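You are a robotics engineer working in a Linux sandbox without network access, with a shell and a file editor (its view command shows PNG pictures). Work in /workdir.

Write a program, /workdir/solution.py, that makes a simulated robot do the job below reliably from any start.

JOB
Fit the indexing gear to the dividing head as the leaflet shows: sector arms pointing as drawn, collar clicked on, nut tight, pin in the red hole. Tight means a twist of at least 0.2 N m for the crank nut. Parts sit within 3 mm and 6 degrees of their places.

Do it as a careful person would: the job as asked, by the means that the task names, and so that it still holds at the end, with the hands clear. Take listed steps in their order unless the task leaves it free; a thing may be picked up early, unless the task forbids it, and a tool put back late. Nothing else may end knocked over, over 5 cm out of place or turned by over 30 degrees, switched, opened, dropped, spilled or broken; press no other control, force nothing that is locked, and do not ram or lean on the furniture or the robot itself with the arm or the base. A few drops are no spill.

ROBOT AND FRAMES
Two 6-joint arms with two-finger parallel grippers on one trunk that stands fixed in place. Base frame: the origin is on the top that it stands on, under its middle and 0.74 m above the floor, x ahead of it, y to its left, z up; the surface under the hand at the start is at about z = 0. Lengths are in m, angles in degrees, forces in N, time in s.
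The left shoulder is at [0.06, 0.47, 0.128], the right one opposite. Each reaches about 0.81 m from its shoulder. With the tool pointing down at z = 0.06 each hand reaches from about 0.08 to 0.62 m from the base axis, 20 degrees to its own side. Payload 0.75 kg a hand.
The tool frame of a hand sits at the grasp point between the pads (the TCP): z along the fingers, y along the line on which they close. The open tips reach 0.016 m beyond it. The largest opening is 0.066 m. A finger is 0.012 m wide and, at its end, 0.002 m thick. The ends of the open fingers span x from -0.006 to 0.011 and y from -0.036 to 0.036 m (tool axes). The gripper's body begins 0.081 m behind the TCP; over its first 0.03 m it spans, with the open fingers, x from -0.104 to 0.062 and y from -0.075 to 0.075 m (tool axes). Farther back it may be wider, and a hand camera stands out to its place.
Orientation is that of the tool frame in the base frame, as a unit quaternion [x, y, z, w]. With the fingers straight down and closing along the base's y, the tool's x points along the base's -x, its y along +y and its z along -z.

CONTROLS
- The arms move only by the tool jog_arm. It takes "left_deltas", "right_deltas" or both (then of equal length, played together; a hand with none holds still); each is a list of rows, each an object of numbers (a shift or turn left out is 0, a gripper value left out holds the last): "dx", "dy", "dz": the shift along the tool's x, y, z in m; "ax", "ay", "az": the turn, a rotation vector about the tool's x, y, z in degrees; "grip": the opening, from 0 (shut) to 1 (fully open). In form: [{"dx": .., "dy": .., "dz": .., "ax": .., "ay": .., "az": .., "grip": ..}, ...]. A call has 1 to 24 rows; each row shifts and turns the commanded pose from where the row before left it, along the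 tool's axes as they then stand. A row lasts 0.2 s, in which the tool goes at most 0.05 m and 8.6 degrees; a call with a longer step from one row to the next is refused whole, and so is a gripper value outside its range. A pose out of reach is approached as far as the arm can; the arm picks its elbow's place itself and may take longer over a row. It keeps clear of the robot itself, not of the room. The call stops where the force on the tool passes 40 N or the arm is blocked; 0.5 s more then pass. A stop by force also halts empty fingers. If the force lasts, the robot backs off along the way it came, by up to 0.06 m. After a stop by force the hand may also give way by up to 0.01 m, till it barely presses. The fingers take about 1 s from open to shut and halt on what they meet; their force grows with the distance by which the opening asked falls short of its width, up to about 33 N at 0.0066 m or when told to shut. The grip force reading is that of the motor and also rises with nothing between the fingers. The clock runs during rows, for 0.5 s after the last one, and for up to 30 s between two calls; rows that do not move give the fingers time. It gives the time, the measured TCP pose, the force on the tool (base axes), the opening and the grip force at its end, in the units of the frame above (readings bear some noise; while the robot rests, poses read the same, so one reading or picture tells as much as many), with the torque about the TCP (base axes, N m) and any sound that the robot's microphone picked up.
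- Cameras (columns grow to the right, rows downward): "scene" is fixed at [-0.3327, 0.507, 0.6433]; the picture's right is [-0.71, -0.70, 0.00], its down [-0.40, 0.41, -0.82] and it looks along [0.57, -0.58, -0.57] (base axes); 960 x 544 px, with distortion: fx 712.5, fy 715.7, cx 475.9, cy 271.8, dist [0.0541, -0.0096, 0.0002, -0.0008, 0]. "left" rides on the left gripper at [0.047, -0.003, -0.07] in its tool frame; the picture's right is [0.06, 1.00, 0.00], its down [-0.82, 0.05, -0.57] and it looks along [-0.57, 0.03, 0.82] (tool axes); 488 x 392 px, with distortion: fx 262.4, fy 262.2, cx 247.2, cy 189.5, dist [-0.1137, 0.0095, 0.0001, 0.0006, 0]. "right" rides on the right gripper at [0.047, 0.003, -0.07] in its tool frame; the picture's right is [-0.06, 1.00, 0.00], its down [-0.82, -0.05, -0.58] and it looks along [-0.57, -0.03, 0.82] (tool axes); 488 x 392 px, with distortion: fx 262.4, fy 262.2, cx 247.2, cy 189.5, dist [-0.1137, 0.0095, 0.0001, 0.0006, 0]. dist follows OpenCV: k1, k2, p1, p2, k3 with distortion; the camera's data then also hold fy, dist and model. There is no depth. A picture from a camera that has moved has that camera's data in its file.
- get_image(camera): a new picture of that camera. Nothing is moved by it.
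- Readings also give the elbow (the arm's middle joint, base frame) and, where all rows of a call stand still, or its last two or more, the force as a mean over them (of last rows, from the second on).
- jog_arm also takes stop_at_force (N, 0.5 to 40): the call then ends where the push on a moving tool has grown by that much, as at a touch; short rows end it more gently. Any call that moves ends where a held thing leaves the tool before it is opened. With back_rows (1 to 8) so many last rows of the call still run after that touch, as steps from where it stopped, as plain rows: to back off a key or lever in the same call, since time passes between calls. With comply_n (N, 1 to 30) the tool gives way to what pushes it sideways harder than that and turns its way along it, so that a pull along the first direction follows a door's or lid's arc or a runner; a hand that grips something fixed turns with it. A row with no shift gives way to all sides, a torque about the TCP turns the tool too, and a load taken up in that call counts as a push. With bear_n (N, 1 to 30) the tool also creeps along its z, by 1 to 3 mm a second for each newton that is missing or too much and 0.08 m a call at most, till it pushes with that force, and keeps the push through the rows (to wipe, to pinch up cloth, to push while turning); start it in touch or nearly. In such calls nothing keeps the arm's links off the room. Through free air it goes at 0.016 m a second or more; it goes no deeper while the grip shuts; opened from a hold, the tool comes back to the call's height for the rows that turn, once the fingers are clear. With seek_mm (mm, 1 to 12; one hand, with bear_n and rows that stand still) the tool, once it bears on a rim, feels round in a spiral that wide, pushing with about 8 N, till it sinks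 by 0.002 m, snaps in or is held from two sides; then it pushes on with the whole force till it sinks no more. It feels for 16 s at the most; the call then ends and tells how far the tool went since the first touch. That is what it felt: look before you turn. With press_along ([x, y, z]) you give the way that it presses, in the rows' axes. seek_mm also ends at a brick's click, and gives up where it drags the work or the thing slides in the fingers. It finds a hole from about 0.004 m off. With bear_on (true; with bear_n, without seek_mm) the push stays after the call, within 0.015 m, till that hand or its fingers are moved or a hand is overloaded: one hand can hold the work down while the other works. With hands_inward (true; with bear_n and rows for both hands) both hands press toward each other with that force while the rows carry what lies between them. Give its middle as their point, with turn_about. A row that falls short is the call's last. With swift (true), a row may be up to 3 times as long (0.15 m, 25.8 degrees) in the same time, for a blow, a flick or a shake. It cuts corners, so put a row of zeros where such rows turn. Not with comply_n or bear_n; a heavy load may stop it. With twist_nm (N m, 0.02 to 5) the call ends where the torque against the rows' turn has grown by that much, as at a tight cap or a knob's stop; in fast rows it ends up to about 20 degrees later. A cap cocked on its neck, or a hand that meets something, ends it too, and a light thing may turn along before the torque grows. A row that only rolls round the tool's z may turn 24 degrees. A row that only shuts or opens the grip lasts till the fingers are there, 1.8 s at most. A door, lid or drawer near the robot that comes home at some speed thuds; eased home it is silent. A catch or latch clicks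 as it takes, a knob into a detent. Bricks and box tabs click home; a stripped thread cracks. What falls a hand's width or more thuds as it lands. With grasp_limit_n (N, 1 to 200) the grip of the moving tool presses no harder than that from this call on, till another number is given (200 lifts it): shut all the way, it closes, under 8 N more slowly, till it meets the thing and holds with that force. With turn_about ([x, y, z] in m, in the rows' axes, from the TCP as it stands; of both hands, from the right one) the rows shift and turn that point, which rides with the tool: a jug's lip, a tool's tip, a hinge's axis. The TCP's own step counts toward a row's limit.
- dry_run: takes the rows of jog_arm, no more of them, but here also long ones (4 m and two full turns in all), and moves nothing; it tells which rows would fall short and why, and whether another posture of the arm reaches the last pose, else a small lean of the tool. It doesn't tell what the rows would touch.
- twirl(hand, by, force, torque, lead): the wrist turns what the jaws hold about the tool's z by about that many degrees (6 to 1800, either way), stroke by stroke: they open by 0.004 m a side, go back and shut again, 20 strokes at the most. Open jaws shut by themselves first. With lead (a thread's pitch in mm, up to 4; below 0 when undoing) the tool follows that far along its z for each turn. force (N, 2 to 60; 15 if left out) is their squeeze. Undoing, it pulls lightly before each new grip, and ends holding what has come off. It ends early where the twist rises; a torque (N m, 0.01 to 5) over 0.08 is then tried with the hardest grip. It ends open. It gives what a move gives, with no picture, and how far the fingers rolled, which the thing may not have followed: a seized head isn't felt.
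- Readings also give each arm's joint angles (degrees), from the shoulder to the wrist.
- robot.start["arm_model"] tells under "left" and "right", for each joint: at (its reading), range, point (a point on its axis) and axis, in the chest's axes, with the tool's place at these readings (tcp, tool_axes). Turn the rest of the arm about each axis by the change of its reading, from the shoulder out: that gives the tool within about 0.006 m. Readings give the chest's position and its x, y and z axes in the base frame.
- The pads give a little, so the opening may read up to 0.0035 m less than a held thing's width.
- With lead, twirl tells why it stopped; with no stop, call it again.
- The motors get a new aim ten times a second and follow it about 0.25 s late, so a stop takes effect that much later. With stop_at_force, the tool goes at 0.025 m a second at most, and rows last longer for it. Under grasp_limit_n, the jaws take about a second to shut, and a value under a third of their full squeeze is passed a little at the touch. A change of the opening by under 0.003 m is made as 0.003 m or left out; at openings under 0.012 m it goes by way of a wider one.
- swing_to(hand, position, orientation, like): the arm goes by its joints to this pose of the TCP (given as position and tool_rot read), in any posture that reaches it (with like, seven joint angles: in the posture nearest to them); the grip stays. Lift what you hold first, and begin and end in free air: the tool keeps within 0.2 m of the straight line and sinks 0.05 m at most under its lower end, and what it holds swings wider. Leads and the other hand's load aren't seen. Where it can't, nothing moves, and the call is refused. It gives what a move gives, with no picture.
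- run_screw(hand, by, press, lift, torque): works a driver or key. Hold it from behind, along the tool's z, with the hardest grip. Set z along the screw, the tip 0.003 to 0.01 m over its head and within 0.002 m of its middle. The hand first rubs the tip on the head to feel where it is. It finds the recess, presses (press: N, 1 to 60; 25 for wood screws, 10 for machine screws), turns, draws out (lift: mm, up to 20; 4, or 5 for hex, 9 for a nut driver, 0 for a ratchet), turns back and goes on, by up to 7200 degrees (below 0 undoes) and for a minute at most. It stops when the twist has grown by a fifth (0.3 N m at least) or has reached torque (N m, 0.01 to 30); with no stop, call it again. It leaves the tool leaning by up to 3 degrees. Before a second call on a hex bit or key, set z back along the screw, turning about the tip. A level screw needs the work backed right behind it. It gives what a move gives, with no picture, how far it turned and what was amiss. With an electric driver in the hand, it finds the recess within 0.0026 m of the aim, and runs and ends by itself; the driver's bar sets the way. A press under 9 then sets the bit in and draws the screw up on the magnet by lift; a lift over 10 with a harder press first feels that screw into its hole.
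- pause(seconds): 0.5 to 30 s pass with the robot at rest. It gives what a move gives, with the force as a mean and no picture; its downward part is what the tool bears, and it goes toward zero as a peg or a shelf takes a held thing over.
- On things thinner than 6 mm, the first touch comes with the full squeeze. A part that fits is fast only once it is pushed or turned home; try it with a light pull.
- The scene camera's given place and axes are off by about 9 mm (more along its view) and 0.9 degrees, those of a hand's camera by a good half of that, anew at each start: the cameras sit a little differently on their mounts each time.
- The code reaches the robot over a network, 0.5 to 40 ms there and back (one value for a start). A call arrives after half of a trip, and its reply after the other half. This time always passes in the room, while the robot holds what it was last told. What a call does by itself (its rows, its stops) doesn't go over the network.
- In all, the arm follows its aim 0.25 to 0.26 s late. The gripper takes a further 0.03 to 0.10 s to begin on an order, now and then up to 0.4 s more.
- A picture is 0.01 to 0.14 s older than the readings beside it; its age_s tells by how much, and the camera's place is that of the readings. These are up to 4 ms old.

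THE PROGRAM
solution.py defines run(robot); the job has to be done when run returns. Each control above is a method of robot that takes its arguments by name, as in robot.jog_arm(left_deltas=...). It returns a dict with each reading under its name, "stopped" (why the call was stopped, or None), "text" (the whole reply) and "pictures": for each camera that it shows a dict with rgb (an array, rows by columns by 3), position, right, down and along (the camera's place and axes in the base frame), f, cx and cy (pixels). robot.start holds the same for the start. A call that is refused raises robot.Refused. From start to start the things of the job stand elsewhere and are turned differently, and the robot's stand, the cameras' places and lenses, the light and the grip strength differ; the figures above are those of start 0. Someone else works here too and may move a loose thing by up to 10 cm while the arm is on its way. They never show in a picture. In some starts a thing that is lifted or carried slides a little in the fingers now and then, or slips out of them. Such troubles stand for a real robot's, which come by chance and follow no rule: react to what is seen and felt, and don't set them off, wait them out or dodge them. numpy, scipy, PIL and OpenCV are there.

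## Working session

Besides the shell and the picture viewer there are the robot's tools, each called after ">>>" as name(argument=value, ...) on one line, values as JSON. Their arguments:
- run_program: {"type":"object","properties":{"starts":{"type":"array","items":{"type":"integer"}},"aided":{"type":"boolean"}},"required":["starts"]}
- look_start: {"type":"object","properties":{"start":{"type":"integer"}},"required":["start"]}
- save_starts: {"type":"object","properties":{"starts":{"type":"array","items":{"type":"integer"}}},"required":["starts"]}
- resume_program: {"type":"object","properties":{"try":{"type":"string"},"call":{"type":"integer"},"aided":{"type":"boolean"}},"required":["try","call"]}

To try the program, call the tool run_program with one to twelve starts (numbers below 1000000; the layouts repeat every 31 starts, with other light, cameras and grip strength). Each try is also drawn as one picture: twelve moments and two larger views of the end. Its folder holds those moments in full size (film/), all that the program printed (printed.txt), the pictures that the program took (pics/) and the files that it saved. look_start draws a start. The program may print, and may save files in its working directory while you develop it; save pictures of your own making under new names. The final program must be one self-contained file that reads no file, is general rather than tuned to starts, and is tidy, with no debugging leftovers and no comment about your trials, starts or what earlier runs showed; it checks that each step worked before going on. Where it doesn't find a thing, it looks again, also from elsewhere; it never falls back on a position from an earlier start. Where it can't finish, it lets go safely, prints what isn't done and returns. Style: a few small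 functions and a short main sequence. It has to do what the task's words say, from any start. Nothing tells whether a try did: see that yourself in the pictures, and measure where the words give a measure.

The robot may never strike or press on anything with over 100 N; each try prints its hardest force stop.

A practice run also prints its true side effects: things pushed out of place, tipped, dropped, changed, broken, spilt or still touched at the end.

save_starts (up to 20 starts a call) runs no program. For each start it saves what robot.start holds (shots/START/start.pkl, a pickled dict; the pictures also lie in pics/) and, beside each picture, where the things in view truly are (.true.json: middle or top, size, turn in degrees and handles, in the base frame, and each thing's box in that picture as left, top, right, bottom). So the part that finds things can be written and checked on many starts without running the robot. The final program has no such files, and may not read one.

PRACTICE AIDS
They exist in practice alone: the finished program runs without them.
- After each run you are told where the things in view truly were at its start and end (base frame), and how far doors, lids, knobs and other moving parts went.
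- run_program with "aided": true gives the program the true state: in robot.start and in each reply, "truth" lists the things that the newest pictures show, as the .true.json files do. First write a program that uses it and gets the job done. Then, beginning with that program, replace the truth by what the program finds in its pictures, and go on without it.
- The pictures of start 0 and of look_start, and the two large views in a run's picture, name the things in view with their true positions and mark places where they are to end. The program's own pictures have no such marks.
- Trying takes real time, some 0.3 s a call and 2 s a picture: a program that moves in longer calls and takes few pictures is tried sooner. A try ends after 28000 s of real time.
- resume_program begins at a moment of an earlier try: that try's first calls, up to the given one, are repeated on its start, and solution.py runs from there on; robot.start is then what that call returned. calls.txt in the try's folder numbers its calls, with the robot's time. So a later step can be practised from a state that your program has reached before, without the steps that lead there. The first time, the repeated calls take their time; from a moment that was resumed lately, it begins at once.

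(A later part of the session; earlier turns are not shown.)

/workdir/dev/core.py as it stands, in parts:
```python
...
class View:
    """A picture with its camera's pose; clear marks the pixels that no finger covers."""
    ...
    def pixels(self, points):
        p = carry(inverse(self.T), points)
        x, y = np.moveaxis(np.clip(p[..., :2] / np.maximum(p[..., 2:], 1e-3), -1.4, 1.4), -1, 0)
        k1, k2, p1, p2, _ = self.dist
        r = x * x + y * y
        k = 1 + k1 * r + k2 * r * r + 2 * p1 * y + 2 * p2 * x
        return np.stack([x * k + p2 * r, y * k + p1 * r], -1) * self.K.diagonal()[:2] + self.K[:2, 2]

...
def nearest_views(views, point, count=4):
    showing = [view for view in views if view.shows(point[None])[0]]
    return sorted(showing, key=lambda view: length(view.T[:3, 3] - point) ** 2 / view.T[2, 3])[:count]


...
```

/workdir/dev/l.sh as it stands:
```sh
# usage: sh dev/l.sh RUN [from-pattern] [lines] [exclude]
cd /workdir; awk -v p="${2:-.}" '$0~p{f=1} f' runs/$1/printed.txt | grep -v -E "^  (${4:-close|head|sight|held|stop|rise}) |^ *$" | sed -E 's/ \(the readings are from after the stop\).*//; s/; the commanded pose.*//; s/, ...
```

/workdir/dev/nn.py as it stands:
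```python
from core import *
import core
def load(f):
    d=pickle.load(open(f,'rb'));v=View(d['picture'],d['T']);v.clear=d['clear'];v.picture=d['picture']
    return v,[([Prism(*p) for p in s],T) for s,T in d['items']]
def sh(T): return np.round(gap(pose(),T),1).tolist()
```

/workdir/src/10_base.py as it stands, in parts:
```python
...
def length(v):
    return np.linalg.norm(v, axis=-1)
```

>>> run_program(starts=[1,2,3,7,12,14,17,19], aided=true)

```text
start 1: the program ran to its end; ended at 1556 s after 822 calls; force stops 0; side effects: none; picture: runs/041_start1/film.png
truly, at the start (base frame, m): index plate middle [0.209, 0.21, 0.027], turned -93.0 degrees; gold sector arm middle [0.283, -0.129, 0.022], turned -91.0 degrees; black sector arm middle [0.282, -0.209, 0.022], turned -91.0 degrees; index crank middle [0.203, -0.369, 0.004], turned -28.0 degrees; index pin middle [0.304, -0.029, 0.008], turned -44.0 degrees; spring collar middle [0.23, 0.32, 0.004], turned -86.0 degrees; crank nut middle [0.275, 0.04, 0.007], turned -145.0 degrees; leaflet middle [0.467, 0.041, 0.133], turned -88.0 degrees; arm rest middle [0.282, -0.166, 0.008], turned -91.0 degrees; disc rest middle [0.209, 0.21, 0.012], turned -128.0 degrees; pin block middle [0.11, -0.3, 0.015], turned -90.0 degrees
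truly, at the end (base frame, m): index plate middle [0.19, 0.01, 0.059], turned -90.0 degrees; gold sector arm middle [0.18, 0.001, 0.067], turned -135.0 degrees; black sector arm middle [0.18, 0.019, 0.071], turned 135.0 degrees; index crank middle [0.189, -0.008, 0.082], turned -92.0 degrees; index pin middle [0.189, -0.03, 0.083], turned 29.0 degrees; spring collar middle [0.19, 0.01, 0.074], turned -129.0 degrees; crank nut middle [0.19, 0.01, 0.093], turned 103.0 degrees; pin block middle [0.11, -0.3, 0.015], turned -90.0 degrees; disc rest middle [0.209, 0.21, 0.012], turned -128.0 degrees; arm rest middle [0.282, -0.169, 0.008], turned -90.0 degrees; leaflet middle [0.467, 0.041, 0.133], turned -88.0 degrees
                                                                                                                                                                                                                                                                                                                                                                                                                                                                                                                                                                                                                                                                                                                                                                                                                                                                                                                                                                                                                                                                                                                                                                                                                                                                                                                                                                                                                                                                                                                                                                                                                                                                                                                                         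                                                                                                                                                                                                                                                                                                                                                                                                                                                                                                                                                                                                                                                                                                                                                                                                                                                       
OK

start 2: the program ran to its end; ended at 1437 s after 766 calls; force stops 0; side effects: none; picture: runs/041_start2/film.png
truly, at the start (base frame, m): index plate middle [0.232, 0.265, 0.027], turned -37.0 degrees; gold sector arm middle [0.234, -0.213, 0.022], turned -100.0 degrees; black sector arm middle [0.221, -0.291, 0.022], turned -100.0 degrees; index crank middle [0.312, -0.211, 0.004], turned 44.0 degrees; index pin middle [0.175, -0.124, 0.008], turned -12.0 degrees; spring collar middle [0.262, 0.158, 0.004], turned 105.0 degrees; crank nut middle [0.176, 0.118, 0.007], turned 48.0 degrees; leaflet middle [0.477, -0.011, 0.133], turned -96.0 degrees; arm rest middle [0.228, -0.248, 0.008], turned -100.0 degrees; disc rest middle [0.232, 0.265, 0.012], turned -72.0 degrees; pin block middle [0.11, -0.3, 0.015], turned -90.0 degrees
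truly, at the end (base frame, m): index plate middle [0.19, 0.01, 0.059], turned -90.0 degrees; gold sector arm middle [0.18, 0.001, 0.067], turned -135.0 degrees; black sector arm middle [0.18, 0.02, 0.071], turned 135.0 degrees; index crank middle [0.19, -0.008, 0.082], turned -91.0 degrees; index pin middle [0.19, -0.03, 0.083], turned -103.0 degrees; spring collar middle [0.19, 0.01, 0.074], turned -16.0 degrees; crank nut middle [0.19, 0.01, 0.093], turned 91.0 degrees; disc rest middle [0.231, 0.265, 0.012], turned -72.0 degrees; arm rest middle [0.228, -0.25, 0.008], turned -99.0 degrees; pin block middle [0.11, -0.3, 0.015], turned -90.0 degrees
                                                                                                                                                                                                                                                                                                                                                                                                                                                                                                                                                                                                                                                                                                                                                                                                                                                                                                                                                                                                                                                                                                                                                                                                                                                                                                                                                                                                                                                                                                                                                                                                                                                                                                                                                                                                         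                                                                                                                                                                                                                                                                                                                                                                                                                                                                                                                                                                                                                                                                                                                                                                                       
OK

start 3: the program ran to its end; ended at 1675 s after 892 calls; force stops 0; side effects: none; picture: runs/041_start3/film.png
truly, at the start (base frame, m): index plate middle [0.236, 0.185, 0.027], turned -71.0 degrees; gold sector arm middle [0.268, -0.123, 0.022], turned -57.0 degrees; black sector arm middle [0.311, -0.191, 0.022], turned -57.0 degrees; index crank middle [0.292, -0.002, 0.004], turned -163.0 degrees; index pin middle [0.274, -0.35, 0.008], turned -40.0 degrees; spring collar middle [0.228, 0.351, 0.004], turned -49.0 degrees; crank nut middle [0.159, 0.298, 0.007], turned -55.0 degrees; leaflet middle [0.469, -0.098, 0.133], turned -93.0 degrees; arm rest middle [0.287, -0.154, 0.008], turned -57.0 degrees; disc rest middle [0.236, 0.185, 0.012], turned -106.0 degrees; pin block middle [0.11, -0.3, 0.015], turned -90.0 degrees
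truly, at the end (base frame, m): index plate middle [0.19, 0.01, 0.059], turned -90.0 degrees; gold sector arm middle [0.18, 0.001, 0.067], turned -135.0 degrees; black sector arm middle [0.18, 0.02, 0.071], turned 135.0 degrees; index crank middle [0.19, -0.008, 0.082], turned -91.0 degrees; index pin middle [0.19, -0.03, 0.083], turned 75.0 degrees; spring collar middle [0.19, 0.01, 0.074], turned -108.0 degrees; crank nut middle [0.19, 0.01, 0.093], turned -68.0 degrees; pin block middle [0.11, -0.3, 0.015], turned -90.0 degrees; disc rest middle [0.236, 0.186, 0.012], turned -106.0 degrees; arm rest middle [0.287, -0.154, 0.008], turned -57.0 degrees; leaflet middle [0.469, -0.098, 0.133], turned -93.0 degrees
                                                                                                                                                                                                                                                                                                                                                                                                                                                                                                                                                                                                                                                                                                                                                                                                                                                                                                                                                                                                                                                                                                                                                                                                                                                                                                                                                                                                                                                                                                                                                                                                                                                                                                                                          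                                                                                                                                                                                                                                                                                                                                                                                                                                                                                                                                                                                                                                                                                                                                                                                                                                                      
OK

start 7: the program ran to its end; ended at 1491 s after 807 calls; force stops 0; side effects: none; picture: runs/041_start7/film.png
truly, at the start (base frame, m): index plate middle [0.212, 0.227, 0.027], turned -87.0 degrees; gold sector arm middle [0.18, -0.12, 0.022], turned -76.0 degrees; black sector arm middle [0.2, -0.197, 0.022], turned -76.0 degrees; index crank middle [0.265, 0.093, 0.004], turned 123.0 degrees; index pin middle [0.044, -0.238, 0.008], turned -167.0 degrees; spring collar middle [0.301, 0.258, 0.004], turned 173.0 degrees; crank nut middle [0.037, 0.226, 0.007], turned 108.0 degrees; leaflet middle [0.472, 0.023, 0.133], turned -81.0 degrees; disc rest middle [0.212, 0.227, 0.012], turned -122.0 degrees; arm rest middle [0.189, -0.155, 0.008], turned -76.0 degrees; pin block middle [0.11, -0.3, 0.015], turned -90.0 degrees
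truly, at the end (base frame, m): index plate middle [0.19, 0.01, 0.059], turned -90.0 degrees; gold sector arm middle [0.18, 0.0, 0.067], turned -134.0 degrees; black sector arm middle [0.18, 0.02, 0.071], turned 135.0 degrees; index crank middle [0.19, -0.008, 0.082], turned -91.0 degrees; index pin middle [0.345, -0.281, 0.008], turned 134.0 degrees; spring collar middle [0.19, 0.01, 0.074], turned 130.0 degrees; crank nut middle [0.19, 0.01, 0.093], turned 120.0 degrees; arm rest middle [0.192, -0.15, 0.008], turned -75.0 degrees; pin block middle [0.11, -0.3, 0.015], turned -90.0 degrees; disc rest middle [0.212, 0.227, 0.012], turned -122.0 degrees; leaflet middle [0.472, 0.023, 0.133], turned -81.0 degrees
                                                                                                                                                                                                                                                                                                                                                                                                                                                                                                                                                                                                                                                                                                                                                                                                                                                                                                                                                                                                                                                                                                                                                                                                                                                                                                                                                                                                                                                                                                                                                                                                                                                                                                                                            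                                                                                                                                                                                                                                                                                                                                                                                                                                                                                                                                                                                                                                                                                                                                                                                                          
Trouble('the index pin could not be put on')

start 12: the program ran to its end; ended at 1658 s after 914 calls; force stops 0; side effects: dv pin is still touched; picture: runs/041_start12/film.png
truly, at the start (base frame, m): index plate middle [0.29, 0.143, 0.027], turned -57.0 degrees; gold sector arm middle [0.322, -0.224, 0.022], turned -94.0 degrees; black sector arm middle [0.316, -0.304, 0.022], turned -94.0 degrees; index crank middle [0.104, -0.194, 0.004], turned 132.0 degrees; index pin middle [0.208, -0.331, 0.008], turned 16.0 degrees; spring collar middle [0.006, 0.121, 0.004], turned 134.0 degrees; crank nut middle [0.161, 0.342, 0.007], turned -172.0 degrees; leaflet middle [0.501, 0.011, 0.133], turned -87.0 degrees; disc rest middle [0.29, 0.143, 0.012], turned -92.0 degrees; arm rest middle [0.319, -0.261, 0.008], turned -94.0 degrees; pin block middle [0.11, -0.3, 0.015], turned -90.0 degrees
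truly, at the end (base frame, m): index plate middle [0.19, 0.01, 0.059], turned -90.0 degrees; gold sector arm middle [0.18, 0.001, 0.067], turned -136.0 degrees; black sector arm middle [0.18, 0.02, 0.071], turned 135.0 degrees; index crank middle [0.189, -0.008, 0.082], turned -92.0 degrees; index pin middle [0.186, -0.152, 0.05], turned 120.0 degrees; spring collar middle [0.19, 0.01, 0.074], turned 177.0 degrees; crank nut middle [0.19, 0.01, 0.093], turned 164.0 degrees; arm rest middle [0.323, -0.257, 0.008], turned -93.0 degrees; pin block middle [0.11, -0.3, 0.015], turned -90.0 degrees; disc rest middle [0.29, 0.143, 0.012], turned -92.0 degrees; leaflet middle [0.501, 0.011, 0.133], turned -87.0 degrees
                                                                                                                                                                                                                                                                                                                                                                                                                                                                                                                                                                                                                                                                                                                                                                                                                                                                                                                                                                                                                                                                                                                                                                                                                                                                                                                                                                                                                                                                                                                                                                                                                                                                                                                                           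                                                                                                                                                                                                                                                                                                                                                                                                                                                                                                                                                                                                                                                                                                                                                                                                           
Trouble('the index pin could not be put on')

start 14: the program ran to its end; ended at 1685 s after 890 calls; force stops 0; side effects: none; picture: runs/041_start14/film.png
truly, at the start (base frame, m): index plate middle [0.315, 0.153, 0.027], turned -81.0 degrees; gold sector arm middle [0.266, -0.223, 0.022], turned -70.0 degrees; black sector arm middle [0.293, -0.298, 0.022], turned -70.0 degrees; index crank middle [0.017, -0.306, 0.004], turned -97.0 degrees; index pin middle [0.035, -0.096, 0.008], turned -4.0 degrees; spring collar middle [0.304, 0.02, 0.004], turned 16.0 degrees; crank nut middle [0.183, 0.119, 0.007], turned 95.0 degrees; leaflet middle [0.515, 0.118, 0.133], turned -90.0 degrees; disc rest middle [0.315, 0.153, 0.012], turned -116.0 degrees; arm rest middle [0.278, -0.257, 0.008], turned -70.0 degrees; pin block middle [0.11, -0.3, 0.015], turned -90.0 degrees
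truly, at the end (base frame, m): index plate middle [0.19, 0.01, 0.059], turned -90.0 degrees; gold sector arm middle [0.18, 0.0, 0.067], turned -135.0 degrees; black sector arm middle [0.18, 0.02, 0.071], turned 136.0 degrees; index crank middle [0.189, -0.008, 0.082], turned -93.0 degrees; index pin middle [0.115, -0.106, 0.008], turned -15.0 degrees; spring collar middle [0.19, 0.01, 0.074], turned -44.0 degrees; crank nut middle [0.19, 0.01, 0.093], turned 81.0 degrees; pin block middle [0.11, -0.3, 0.015], turned -90.0 degrees; arm rest middle [0.278, -0.257, 0.008], turned -70.0 degrees; disc rest middle [0.315, 0.153, 0.012], turned -116.0 degrees; leaflet middle [0.515, 0.118, 0.133], turned -90.0 degrees
                                                                                                                                                                                                                                                                                                                                                                                                                                                                                                                                                                                                                                                                                                                                                                                                                                                                                                                                                                                                                                                                                                                                                                                                                                                                                                                                                                                                                                                                                                                                                                                                                                                                                                                                           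                                                                                                                                                                                                                                                                                                                                                                                                                                                                                                                                                                                                                                                                                                                                                                                                           
Trouble('the index pin could not be put on')

start 17: the program ran to its end; ended at 1483 s after 787 calls; force stops 0; side effects: none; picture: runs/041_start17/film.png
truly, at the start (base frame, m): index plate middle [0.207, 0.205, 0.027], turned -34.0 degrees; gold sector arm middle [0.238, -0.224, 0.022], turned -103.0 degrees; black sector arm middle [0.22, -0.302, 0.022], turned -103.0 degrees; index pin middle [0.073, -0.178, 0.017], turned 85.0 degrees; spring collar middle [0.285, 0.088, 0.004], turned -94.0 degrees; crank nut middle [0.027, 0.241, 0.007], turned -146.0 degrees; leaflet middle [0.503, -0.005, 0.133], turned -83.0 degrees; disc rest middle [0.207, 0.205, 0.012], turned -69.0 degrees; arm rest middle [0.229, -0.259, 0.008], turned -103.0 degrees; pin block middle [0.11, -0.3, 0.015], turned -90.0 degrees
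truly, at the end (base frame, m): index plate middle [0.19, 0.01, 0.059], turned -91.0 degrees; gold sector arm middle [0.18, 0.001, 0.067], turned -137.0 degrees; black sector arm middle [0.181, 0.02, 0.071], turned 133.0 degrees; index crank middle [0.19, -0.008, 0.082], turned -92.0 degrees; index pin middle [0.189, -0.03, 0.083], turned -116.0 degrees; spring collar middle [0.19, 0.01, 0.074], turned -117.0 degrees; crank nut middle [0.19, 0.01, 0.093], turned 101.0 degrees; arm rest middle [0.229, -0.261, 0.008], turned -102.0 degrees; pin block middle [0.11, -0.3, 0.015], turned -90.0 degrees; disc rest middle [0.205, 0.206, 0.012], turned -70.0 degrees
                                                                                                                                                                                                                                                                                                                                                                                                                                                                                                                                                                                                                                                                                                                                                                                                                                                                                                                                                                                                                                                                                                                                                                                                                                                                                                                                                                                                                                                                                                                                                                                                                                                                                                                                                                                                   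                                                                                                                                                                                                                                                                                                                                                                                                                                                                                                                                                                                                                                                                                                                                                                                             
OK

start 19: the program ran to its end; ended at 847 s after 466 calls; force stops 0; side effects: none; picture: runs/041_start19/film.png
truly, at the start (base frame, m): index plate middle [0.228, 0.205, 0.027], turned -38.0 degrees; gold sector arm middle [0.274, -0.187, 0.022], turned -56.0 degrees; black sector arm middle [0.319, -0.253, 0.022], turned -56.0 degrees; index crank middle [0.056, 0.148, 0.004], turned 114.0 degrees; index pin middle [0.04, -0.15, 0.008], turned -43.0 degrees; spring collar middle [0.338, 0.083, 0.004], turned 115.0 degrees; crank nut middle [0.058, 0.273, 0.007], turned 131.0 degrees; leaflet middle [0.503, -0.062, 0.133], turned -89.0 degrees; disc rest middle [0.228, 0.205, 0.012], turned -73.0 degrees; arm rest middle [0.295, -0.217, 0.008], turned -56.0 degrees; pin block middle [0.11, -0.3, 0.015], turned -90.0 degrees
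truly, at the end (base frame, m): index plate middle [0.315, 0.096, 0.009], turned 47.0 degrees; gold sector arm middle [0.274, -0.187, 0.022], turned -56.0 degrees; black sector arm middle [0.319, -0.253, 0.022], turned -56.0 degrees; index crank middle [0.056, 0.148, 0.004], turned 114.0 degrees; index pin middle [0.04, -0.15, 0.008], turned -43.0 degrees; crank nut middle [0.058, 0.273, 0.007], turned 131.0 degrees; arm rest middle [0.295, -0.217, 0.008], turned -56.0 degrees; pin block middle [0.11, -0.3, 0.015], turned -90.0 degrees; disc rest middle [0.228, 0.205, 0.012], turned -73.0 degrees; leaflet middle [0.503, -0.062, 0.133], turned -89.0 degrees
                                                                                                                                                                                                                                                                                                                                                                                                                                                                                                                                                                                                                                                                                                                                                                                                                                                                                                                                                                                                                                                                                                                                                                                                                                                                                                                                                                                                                                                                                                                                                                                                                                                                                                                                                                                                    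                                                                                                                                                                                                                                                                                                                                                                                                                                                                                                                                                                                                                                                                                                                                                
Trouble('the index plate could not be put on')
```

```bash
cd /workdir; for s in 7 12 14; do echo "== $s"; W=220 sh dev/l.sh 041_start$s "MARK 6" 32; done; echo == 19; W=220 sh dev/l.sh 041_start19 "MARK s" 45
```

```text
== 7
MARK 6 522
take index pin right False [ 94.8 -5. 139.9 4.6 43.4 -6.3] 0 39.5
 lay down [ 320. -240. 7.5] 90 0 [ 40.9 10.8 118.7 4.2 49. -18.8]
take index pin right True [ 44.2 26.9 97.5 -2.3 81.4 166.4] 28 44.4
the index pin is not where it was
 found index pin [68,69] ([316,-238,8],-122,90) [([0.311,-0.247,0.008],150,90,[-0.002,0.018])]
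 found index pin [70,71] ([316,-238,8],-122,90) [([0.311,-0.247,0.008],150,90,[-0.002,0.018])]
take index pin right False [ 40.6 10.9 118.6 4.6 49. -2.5] 0 61.1
 lay down [ 320. -240. 7.5] 90 0 [ 39.8 11.1 118.2 4.3 48.9 -5.2]
take index pin right False [ 39.8 11.1 118.1 4.6 49.1 -5.5] 0 64.7
the index pin is not where it was
 found index pin [76,77] ([324,-242,7],43,90) [([0.315,-0.25,0.008],134,90,[-0.003,0.018])]
 found index pin [78,79] ([323,-242,7],-136,90) [([0.315,-0.25,0.008],134,90,[-0.003,0.018])]
take index pin right False [ 38.9 10.1 119.7 4.6 48.6 160. ] 0 58.8
 lay down [ 290. -210. 7.5] 90 0 [ 47.7 11.2 118.2 4.7 49.1 2.3]
take index pin right True [ 54. 0.5 139.5 -35.8 16.7 60. ] 28 30.2
the index pin is not where it was
 found index pin [84,85] ([288,-209,8],45,90) [([0.3,-0.196,0.008],-44,90,[-0.003,0.018])]
 found index pin [86,87] ([287,-209,8],45,90) [([0.3,-0.196,0.008],-44,90,[-0.003,0.018])]
take index pin right False [ 47.2 10.8 118.6 4.6 49. 1.9] 0 43.4
 lay down [ 290. -210. 7.5] 90 0 [ 46.7 10.9 119.1 4.5 48.4 15.9]
take index pin right False [ 47.7 11.1 118.1 4.6 49.1 2.4] 0 43.3
 lay down [ 290. -210. 7.5] 90 0 [ 47.6 11.3 118.3 4.5 49. 2.4]
take index pin right False [ 47.7 11.1 118.1 4.6 49.1 2.4] 0 43.3
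the index pin is not where it was
 found index pin [95,96] ([291,-208,8],-136,90) [([0.303,-0.195,0.008],-45,90,[-0.002,0.019])]
 found index pin [97,98] ([291,-208,8],44,90) [([0.303,-0.195,0.008],-45,90,[-0.002,0.019])]
take index pin right False [ 48.1 10.2 119.4 4.6 48.7 -161.5] 0 42.5
 lay down [ 350. -270. 7.5] 90 0 [ 32.9 12.1 116.8 4.6 49.5 -12.1]
take index pin right True [ 38.7 27.2 97. -4.8 80.9 161.9] 28 35.2
the index pin is not where it was
Traceback (most recent call last):
== 12
MARK 6 503
take index pin right True [ 9.7 -12. 154.6 40.8 46.8 -121.2] 28 20.6
 [517 jog_arm] right hand out of reach,approached as far as the arm can: row 2 (row 2: the arm would meet the robot's body; short by 0.005 m and 0.0 degrees)
the right arm was stopped on its way
take index pin right False [ 39.3 -13.7 149.2 2.2 43.3 -47. ] 0 32.0
 lay down [ 200. -150. 7.5] 90 1 [ 66.1 11.7 118.2 2.2 48.2 -4.2]
take index pin right True [ 58. 1.9 138.1 45.5 19.9 -65.8] 28 48.4
the index pin is not where it was
 found index pin [73,74] ([201,-149,7],-106,90) [([0.205,-0.133,0.008],-15,90,[0,0.015])]
 found index pin [75,76] ([201,-149,8],-105,90) [([0.205,-0.133,0.008],-15,90,[0,0.015])]
take index pin right False [ 66.8 11.9 117.5 2. 49.3 -3.1] 0 16.1
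 lay down [ 200. -150. 7.5] 90 0 [ 67. 11.5 118.2 1.8 49.1 -18.1]
take index pin right False [ 66.4 11.8 117.7 2. 49.2 -3.9] 0 15.9
 lay down [ 200. -150. 7.5] 90 0 [ 66.4 11.9 117.7 2. 49.1 -4. ]
take index pin right False [ 66.4 11.8 117.7 2. 49.2 -3.9] 0 15.9
 lay down [ 200. -150. 7.5] 90 0 [ 66.2 11.7 117.9 2.3 48.9 -4.3]
take index pin right False [ 66.4 11.8 117.7 2. 49.2 -3.9] 0 15.9
 lay down [ 200. -150. 7.5] 90 0 [ 66.3 11.8 117.7 2.1 49.4 -4.1]
take index pin right False [ 66.4 11.8 117.7 2. 49.2 -3.9] 0 15.9
 lay down [ 200. -150. 7.5] 90 0 [ 66.4 11.7 117.8 2.3 49. -4.2]
take index pin right False [ 66.4 11.8 117.7 2. 49.2 -3.9] 0 15.9
 lay down [ 200. -150. 7.5] 90 0 [ 66.4 11.9 117.8 2.2 48.9 -4. ]
take index pin right False [ 66.4 11.8 117.7 2. 49.2 -3.9] 0 15.9
the index pin is not where it was
 found index pin [98,99] ([201,-151,7],75,90) [([0.204,-0.134,0.008],-15,90,[0,0.015])]
 found index pin [100,101] ([201,-151,8],75,90) [([0.204,-0.134,0.008],-15,90,[0,0.015])]
take index pin right False [ 65.5 10.8 119.2 2. 48.7 160.5] 0 50.4
 lay down [ 200. -150. 7.5] 90 0 [ 66.6 12.2 117.2 1.8 49.3 26.7]
take index pin right True [ 58.7 26. 99.7 15.3 78.3 -151.9] 28 19.0
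the index pin is not where it was
 found index pin [106,107] ([197,-148,8],-135,90) [([0.187,-0.156,0.008],136,90,[0,0.015])]
 found index pin [108,109] ([197,-148,8],-135,90) [([0.187,-0.156,0.008],136,90,[0,0.015])]
== 14
MARK 6 526
take index pin right False [ 90.2 13.2 116.8 9.3 46.2 10.1] 9 18.4
 lay down [ 110. -120. 7.5] 90 9 [ 77.2 10.9 120.7 9.1 43.1 23.7]
take index pin right True [ 90.4 3.1 136.9 -44.4 18.4 66.8] 28 48.4
the index pin is not where it was
 found index pin [65,66] ([115,-125,7],45,90) [([0.132,-0.118,0.008],-45,90,[-0.002,0.018])]
 found index pin [67,68] ([116,-126,8],45,90) [([0.132,-0.118,0.008],-45,90,[-0.002,0.018])]
take index pin right False [ 81.8 12.7 116.8 -2.3 48.9 21. ] 0 16.9
 lay down [ 110. -120. 7.5] 90 0 [ 83.1 13.6 115.8 -2.4 49.1 7.3]
take index pin right False [ 82.2 13. 116.4 -2.3 49. 6.2] 0 16.6
the index pin is not where it was
 found index pin [73,74] ([107,-119,7],76,90) [([0.117,-0.108,0.008],-15,90,[-0.003,0.018])]
 found index pin [75,76] ([107,-119,7],76,90) [([0.117,-0.108,0.008],-15,90,[-0.003,0.018])]
take index pin right False [ 82.9 12.3 117.7 -2.3 48.5 -158.9] 0 30.1
 lay down [ 110. -120. 7.5] 90 0 [ 83.2 13. 116.5 -2.3 48.9 -22.7]
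take index pin right True [ 90.5 27.3 98.3 -16.2 77.9 155.2] 28 12.5
the index pin is not where it was
 found index pin [81,82] ([107,-121,7],106,90) [([0.117,-0.138,0.008],-165,90,[-0.003,0.018])]
 found index pin [83,84] ([107,-121,7],105,90) [([0.117,-0.138,0.008],-165,90,[-0.003,0.018])]
take index pin left True [-87.2 38. 78.2 9.3 35.6 -21.9] 28 12.6
 slid 88 [ 5.2 -0.4 -10. -0.6 12.5 -1.5] 0.92
 peck 0 21 [-2.1 -1. 15.1]
 peck 0 4.5 [3.6 1.2 5.7]
 peck 1 4.5 [1.5 0.4 5.7]
 peek 90 [-0.5,1,5.4,-0,-0.4,119.7] [([0.183,-0.035,0.091],86,68,[0.072,0.111])]
 [758 jog_arm] left hand out of reach,approached as far as the arm can: row 1 (row 1: the arm is stretched; short by 0.0 m and 3.0 degrees)
 [759 jog_arm] heard: thud
 inspect index pin [91,92] [-0,0,-0,-0,0,-0] 0    cra(189,-8,82|-93,0)  nut(190,10,93|81,0)
 found index pin [93,94] ([249,-69,12],-112,180) [([0.254,-0.071,0.027],-166,180,[0,0.053])]
 found index pin [95,96] ([249,-69,12],-152,180) [([0.254,-0.071,0.027],-166,180,[0,0.053])]
take index pin right False [ 57.1 52.2 56.5 16. 105.6 27.5] 40 14.7
 lay down [ 170. -150. 7.5] 90 50 [ 51.1 31.7 102.7 34. 82.9 -146.8]
== 19
MARK surveyed 55
take index plate left True [-62.9 6.3 120.8 2.8 53.4 -24.4] 0 54.8
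 [75 jog_arm] stopped in row 10 (left hand): the held thing left the tool
the index plate slipped out of the fingers
 inspect index plate [3,4] [-0,0,0,0,0,-0] 0 
 found index plate [5] None [([0.315,0.096,0.009],47,172,[-0.002,0.02])]
the index plate was not found
 inspect index plate [6,7] [-0,0,0,0,0,-0] 0 
 found index plate [8] None [([0.315,0.096,0.009],47,172,[-0.002,0.02])]
the index plate was not found
 inspect index plate [9,10] [-0,0,0,0,0,-0] 0 
 found index plate [11] None [([0.315,0.096,0.009],47,172,[-0.002,0.02])]
the index plate was not found
 inspect index plate [12,13] [-0,0,0,0,0,-0] 0 
 found index plate [14] None [([0.315,0.096,0.009],47,172,[-0.002,0.02])]
the index plate was not found
 inspect index plate [15,16] [-0,0,0,0,0,-0] 0 
 found index plate [17] None [([0.315,0.096,0.009],47,172,[-0.002,0.02])]
the index plate was not found
Traceback (most recent call last):
 File "solution.py",line 1437,in run
 fit_part(b,p)
 ~~~~~~~~^^^^^
 File "solution.py",line 1354,in fit_part
 raise Trouble(f"the {part.name} could not be put on")
<run_path>.Trouble: the index plate could not be put on
Trouble('the index plate could not be put on')
```

```bash
cd /workdir && cat dev/n.sh dev/l.sh; grep -A12 "MARK 6" runs/041_start7/printed.txt | cut -c1-200; grep -B3 "not where it was" runs/041_start{7,12,14}/printed.txt | grep close | cut -c1-140 | head -30; for s in 1 2 3 7 12 14 17; do echo == $s; grep -E "^the |slipped|found" runs/041_start$s/printed.txt | cut -c1-120 | grep -v pin | head; done
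```

```text
# usage: sh dev/n.sh RUN cols scale numbers...
cd /workdir; r=$1; c=$2; s=$3; shift; shift; shift
python3 - $r $c $s "$@" <<'P'
import sys,cv2,numpy as np,glob
r,c,s=sys.argv[1],int(sys.argv[2]),float(sys.argv[3])
fs=['runs/%s/n%03d.jpg'%(r,int(k)) for k in sys.argv[4:]] or sorted(glob.glob(f'runs/{r}/n*.jpg'))
ims=[cv2.resize(cv2.imread(f),None,fx=s,fy=s,interpolation=cv2.INTER_AREA) for f in fs];c=min(c,len(ims))
ims+=[ims[0]*0]*(-len(ims)%c)
cv2.imwrite('dev/a.png',np.vstack([np.hstack(ims[k:k+c]) for k in range(0,len(ims),c)]))
P
# usage: sh dev/l.sh RUN [from-pattern] [lines] [exclude]
cd /workdir; awk -v p="${2:-.}" '$0~p{f=1} f' runs/$1/printed.txt | grep -v -E "^  (${4:-close|head|sight|held|stop|rise}) |^ *$" | sed -E 's/ \(the readings are from after the stop\).*//; s/; the commanded pose.*//; s/, /,/g; s/ +/ /g; s/\.0([],])/\1/g; s/ sector arm//; s/pla\(190,10,59[^)]*\)//; s/col\(190,10,74[^)]*\)//; s/gol\(18.,.,67.-13[3-7],0\)//; s/bla\(18.,..,71.13[3-7],0\)//; s/stopped in .*limit at//' | cut -c1-${W:-170} | head -${3:-30}
MARK 6 522
take index pin right False [ 94.8  -5.  139.9   4.6  43.4  -6.3] 0 39.5
  close 64 [-0.5  0.2 -0.  -0.1 -0.1  2.1] 0.74
  close 65 [-0.1 -0.2 -0.  -0.1 -0.   0.1] 0.66
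  close 66 [-0.   0.1  0.  -0.  -0.   0.1] 0.61
  rise [-0.6 -1.7  2.1]
  lay down [ 320.  -240.     7.5] 90 0 [ 40.9  10.8 118.7   4.2  49.  -18.8]
  rise [-1.3 -0.1  0.9]
take index pin right True [ 44.2  26.9  97.5  -2.3  81.4 166.4] 28 44.4
  close 67 [ 0.7 -0.   0.  -0.   0.   0.7] 0.3
the index pin is not where it was
  found index pin [68, 69] ([316.0, -238.0, 8.0], -122, 90) [([0.311, -0.247, 0.008], 150.0, 90, [-0.002, 0.018])]
  found index pin [70, 71] ([316.0, -238.0, 8.0], -122, 90) [([0.311, -0.247, 0.008], 150.0, 90, [-0.002, 0.018])]
runs/041_start7/printed.txt-  close 67 [ 0.7 -0.   0.  -0.   0.   0.7] 0.3
runs/041_start7/printed.txt-  close 75 [ 0.5 -1.4  0.  -0.   0.  -1.7] 0.34
runs/041_start7/printed.txt-  close 83 [-1.5  0.4 -0.  -0.   0.   1.6] 0.3
runs/041_start7/printed.txt-  close 94 [ 1.   1.  -0.   0.  -0.   1.8] 0.34
runs/041_start7/printed.txt-  close 102 [ 0.1 -0.1 -0.2  0.   0.  -0.4] 0.27
runs/041_start12/printed.txt-  close 72 [ 0.2  1.6  0.  -0.1  0.  -6. ] 0.31
runs/041_start12/printed.txt-  close 95 [ 0.1 -0.1 -0.   0.1 -0.  -5. ] 0.38
runs/041_start12/printed.txt-  close 96 [ 0.2 -0.2 -0.   0.  -0.  -1.1] 0.4
runs/041_start12/printed.txt-  close 97 [-0.1  0.1 -0.  -0.   0.  -2. ] 0.38
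runs/041_start12/printed.txt-  close 105 [-3.   0.7  0.   0.  -0.   5.3] 0.35
runs/041_start12/printed.txt-  close 116 [ 0.1  0.1 -0.   0.  -0.   4.7] 0.37
runs/041_start14/printed.txt-  close 64 [ 0.2  0.   0.1  0.1 -0.  -2.3] 0.21
runs/041_start14/printed.txt-  close 72 [-2.4  0.5 -0.   0.  -0.   3.6] 0.32
runs/041_start14/printed.txt-  close 80 [-1.6 -0.7 -0.3  0.1  0.  -4.1] 0.35
runs/041_start14/printed.txt-  close 100 [ 0.3  1.7 -0.1 -0.   0.1  3.4] 0.27
runs/041_start14/printed.txt-  close 108 [-2.3  1.9  0.   0.  -0.   0.6] 0.23
== 1
the index crank is not where it was
  found index crank [38, 39] ([169.0, -294.0, -0.0], -35, 0) [([0.188, -0.306, 0.004], -34.0, 0, [0.0, 0.008])]
  found index crank [40, 41] ([169.0, -294.0, -0.0], -35, 0) [([0.188, -0.306, 0.004], -34.0, 0, [0.0, 0.008])]
== 2
the index plate slipped out of the fingers
  found index plate [6, 7] ([307.0, -24.0, -0.0], -90, 0) [([0.303, -0.021, 0.003], -90.0, 0, [0.0, 0.005])]
  found index plate [8, 9] ([307.0, -24.0, -0.0], -90, 0) [([0.303, -0.021, 0.003], -90.0, 0, [0.0, 0.005])]
the spring collar slipped out of the fingers
  found spring collar [39, 40] ([266.0, 156.0, 0.0], 0, 0) [([0.261, 0.158, 0.004], 107.0, 0, [0.0, 0.008])]
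  found spring collar [41, 42] ([266.0, 156.0, 1.0], -1, 0) [([0.261, 0.158, 0.004], 107.0, 0, [0.0, 0.008])]
the spring collar is not where it was
  found spring collar [44, 45] ([277.0, 63.0, -0.0], 0, 0) [([0.272, 0.065, 0.004], 104.0, 0, [0.0, 0.008])]
  found spring collar [46, 47] ([277.0, 63.0, 0.0], 0, 0) [([0.272, 0.065, 0.004], 104.0, 0, [0.0, 0.008])]
== 3
the index plate slipped out of the fingers
  found index plate [3, 4] ([235.0, 189.0, 24.0], -68, 0) [([0.23, 0.183, 0.027], -68.0, 0, [0.024, 0.029])]
  found index plate [5, 6] ([235.0, 189.0, 25.0], -68, 0) [([0.23, 0.183, 0.027], -68.0, 0, [0.024, 0.029])]
the right arm was stopped on its way
== 7
== 12
the right arm was stopped on its way
== 14
== 17
the index plate slipped out of the fingers
  found index plate [3, 4] ([280.0, 164.0, 1.0], -86, 0) [([0.282, 0.164, 0.006], -87.0, 4, [-0.001, 0.012])]
  found index plate [5, 6] ([280.0, 164.0, 3.0], -87, 3) [([0.282, 0.164, 0.006], -87.0, 4, [-0.001, 0.012])]
```

```bash
cd /workdir && grep -H "^  slid" runs/0{36,38,39,40,41}_*/printed.txt | sed -E 's/runs\///; s/\/printed.txt: //; s/ +/ /g' | cut -c1-100 | head -30; echo; for f in runs/0{34,35,36,38,41}_*/printed.txt; do awk -v f=$f '/^take/{t=$2" "$3; n=0} /^  (rise|held|sight|peek)/{l=$1} /left the tool/{print substr(f,6,11), t, l, $1, $5,$6}' $f; done; ls runs | grep -E "^0(34|35|36|38|41)" | wc -l; sh dev/n.sh 041_start7 4 0.6 64 67 75 83; cp dev/a.png dev/b.png; sh dev/n.sh 041_start14 4 0.6 87 88 89 90; python3 -c "
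import cv2,numpy as np;cv2.imwrite('dev/a.png',np.vstack([cv2.imread('dev/b.png'),cv2.imread('dev/a.png')]))"
```

```text
041_start1 slid 52 [-1.8 0. 2.3 0.8 -2.6 -8.5] 0.96
041_start12 slid 18 [ 0.6 0.6 0.5 -0.1 3.6 -1.9] 0.9
041_start12 slid 52 [-0.7 0. 1. 0.7 4.5 17.3] 0.91
041_start12 slid 53 [-1.3 -0. 2.5 0.1 -7.5 12.2] 0.96
041_start14 slid 88 [ 5.2 -0.4 -10. -0.6 12.5 -1.5] 0.92
041_start17 slid 36 [-0.1 0. 2. -0.5 -0.8 4.5] 0.88
041_start17 slid 60 [-1. 0.4 1.6 -0.1 4.7 -2.1] 0.91
041_start2 slid 73 [-0.5 1.1 0.3 -0.2 3. 0.2] 0.92
041_start2 slid 92 [-0.3 -0.1 -1. 13.6 5.4 -5.1] 0.76
041_start3 slid 74 [ 7.8 0. -18.6 10.5 25.1 -7. ] 0.81
041_start3 slid 78 [ 4.3 0.2 -8. -24.7 15.9 18.1] 0.82
041_start3 slid 79 [-3.7 1.6 5.2 -9.5 -4.4 -5.6] 0.77
041_start3 slid 105 [ -1.4 3. 3.7 -11. -2. 6.8] 0.84
041_start3 slid 106 [ 1.3 -0.3 0.3 -0.6 6.1 -0.7] 0.9

034_start1/ index pin peek [973 | stopped
038_start13 black sector held [166 row 3
038_start15 crank nut rise [433 row 23
038_start17 index plate rise [68 row 1
038_start17 index plate held [129 row 1
038_start18 crank nut rise [470 row 10
038_start19 spring collar held [221 row 11
041_start17 index plate held [74 row 10
041_start19 index plate held [75 row 10
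041_start2/ index plate sight [78 row 19
041_start2/ spring collar rise [283 row 6
041_start3/ index plate rise [71 row 6
33
```

View /workdir/dev/a.png

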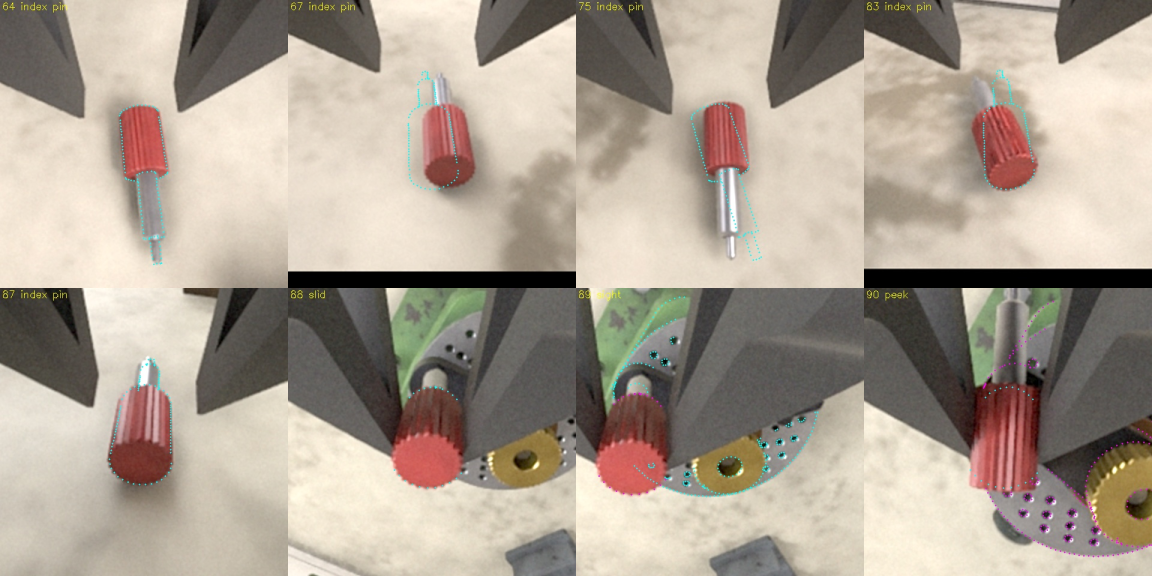

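```bash
cd /workdir && for s in 1 2 3 14 17; do echo == $s; W=150 sh dev/l.sh 041_start$s "MARK 6" 60 "close|head|stop|rise|found|lay" | grep -E "held|sight|peck|peek|^the" | grep -v "not where"| head -22; done; sh dev/n.sh 041_start3 5 0.5 74 75 78 79 105; cp dev/a.png dev/b.png; sh dev/n.sh 041_start2 5 0.5 72 73 74 92 93; python3 -c "
import cv2,numpy as np;cv2.imwrite('dev/a.png',np.vstack([cv2.imread('dev/b.png'),cv2.imread('dev/a.png')]))"
```

```text
== 1
 held [-0.4 -0.1 0.3 0.6 0. 1.2] 0.87 14.4
 held [ 0.1 0.1 0.2 0.1 -0.1 -0.2] 0.75 14.4
 sight 100
 peck 0 21 [ 0.4 -0. 20.2]
 peck 1 21 [ 0.7 0. 17.5]
 peck 0 4.5 [-1. -0.8 5.9]
 peck 1 4.5 [-0.7 -0.3 6.2]
 peek 101 [0.1,-0.4,6.1,0.1,-0.9,30.2] [([0.189,-0.03,0.09],30,2,[0.063,0.116])]
== 2
 held [ 0.3 0.3 -0. 0. 0.1 0.2] 0.77 14.3
 held [-0.3 -0.1 -1. 13.6 5.4 -5.1] 0.76 14.3
 sight 93
 peck 0 21 [-1.5 0. 16. ]
 peck 0 4.5 [-0.3 -0.2 1.3]
 peek 94 [0.4,0.4,1.2,-0.4,-0.4,-89.2] [([0.19,-0.03,0.084],-102,2,[0.057,0.111])]
== 3
 held [ 0.5 0.2 -0. -0.8 0.4 -1.3] 0.64 14.3
 held [ 7.8 0. -18.6 10.5 25.1 -7. ] 0.81 14.3
the index pin has slipped
 held [ 4.3 0.2 -8. -24.7 15.9 18.1] 0.82 14.3
 held [-3.7 1.6 5.2 -9.5 -4.4 -5.6] 0.77 14.3
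 sight 80
the right arm was stopped on its way
 held [ -1.4 3. 3.7 -11. -2. 6.8] 0.84 14.3
 held [ 1.3 -0.3 0.3 -0.6 6.1 -0.7] 0.9 14.3
 sight 107
 peck 0 21 [-0.4 -0.9 19. ]
 peck 1 21 [-0. -0.7 19. ]
 peck 2 21 [ 0.3 -0.8 19. ]
 peck 0 4.5 [ 0.6 -0.6 1.9]
 peek 108 [0.6,0.5,2,-0,0,14.8] [([0.193,-0.031,0.105],58,4,[0.078,0.133])]
 peck 0 4.5 [-0.8 1.8 -9.5]
 peck 0 4.5 [-0.3 0.1 2.1]
== 14
 held [-0.3 -0.3 0.1 0.5 -0. 0.9] 0.8 14.3
 held [ 5.2 -0.4 -10. -0.6 12.5 -1.5] 0.92 14.3
 sight 89
 peck 0 21 [-2.1 -1. 15.1]
 peck 0 4.5 [3.6 1.2 5.7]
 peck 1 4.5 [1.5 0.4 5.7]
 peek 90 [-0.5,1,5.4,-0,-0.4,119.7] [([0.183,-0.035,0.091],86,68,[0.072,0.111])]
== 17
 held [-0.7 -1.2 0.3 0.4 -0.1 0.7] 0.78 14.2
 held [ 0.3 -0.1 0.6 -0.1 0. 0.5] 0.76 14.2
 sight 92
 peck 0 21 [-1. -0.4 18.1]
 peck 0 4.5 [-2. -0.3 2.2]
 peek 93 [0.1,-1.2,2.5,-0.7,-0.1,-88.5] [([0.189,-0.03,0.088],-118,2,[0.061,0.114])]
 peck 0 4.5 [-0.6 0.2 -0.1]
```

View /workdir/dev/a.png

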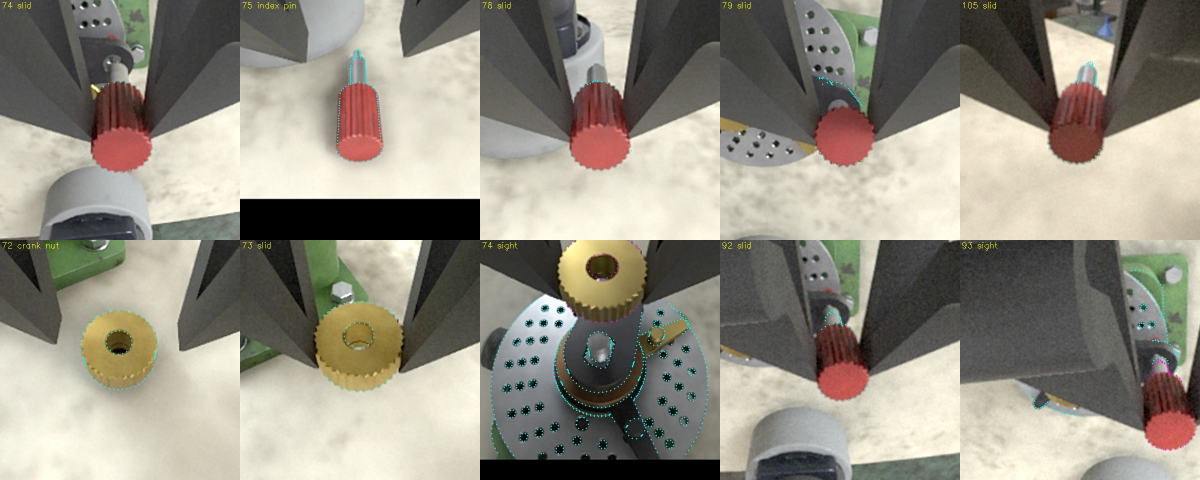

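```bash
cd /workdir && cat > /tmp/t.py <<'E'
from nn import *
def views(f):
    d=pickle.load(open(f,'rb'));V=[]
    for p,T,c in d['views']:
        v=View(p,T);v.clear=c;V.append(v)
    return d,V
def crops(V,p,n=4,half=75):
    out=[]
    for v in nearest_views(V,np.array(p,float),n):
        u=v.pixels(np.array(p,float));s=int(2*half*262/length(v.T[:3,3]-p))
        im=cv2.resize(cv2.getRectSubPix(v.rgb,(s,s),tuple(map(float,u))),(300,300),interpolation=cv2.INTER_CUBIC)
        out.append(np.uint8(255*np.clip(im/np.percentile(im,99.5),0,1)**0.7))
    return np.hstack(out+[out[0]*0]*(n-len(out)))
if __name__=='__main__':
    d,V=views('runs/041_start19/look005.pkl')
    cv2.imwrite('dev/a.png',np.vstack([crops(V,(228,205,12),half=55),crops(V,(315,96,9),half=60),crops(V,(295,-217,10),half=85)])[...,::-1])
E
cp /tmp/t.py dev/lk.py; ./py /tmp/t.py
```

```text
(no output)
```

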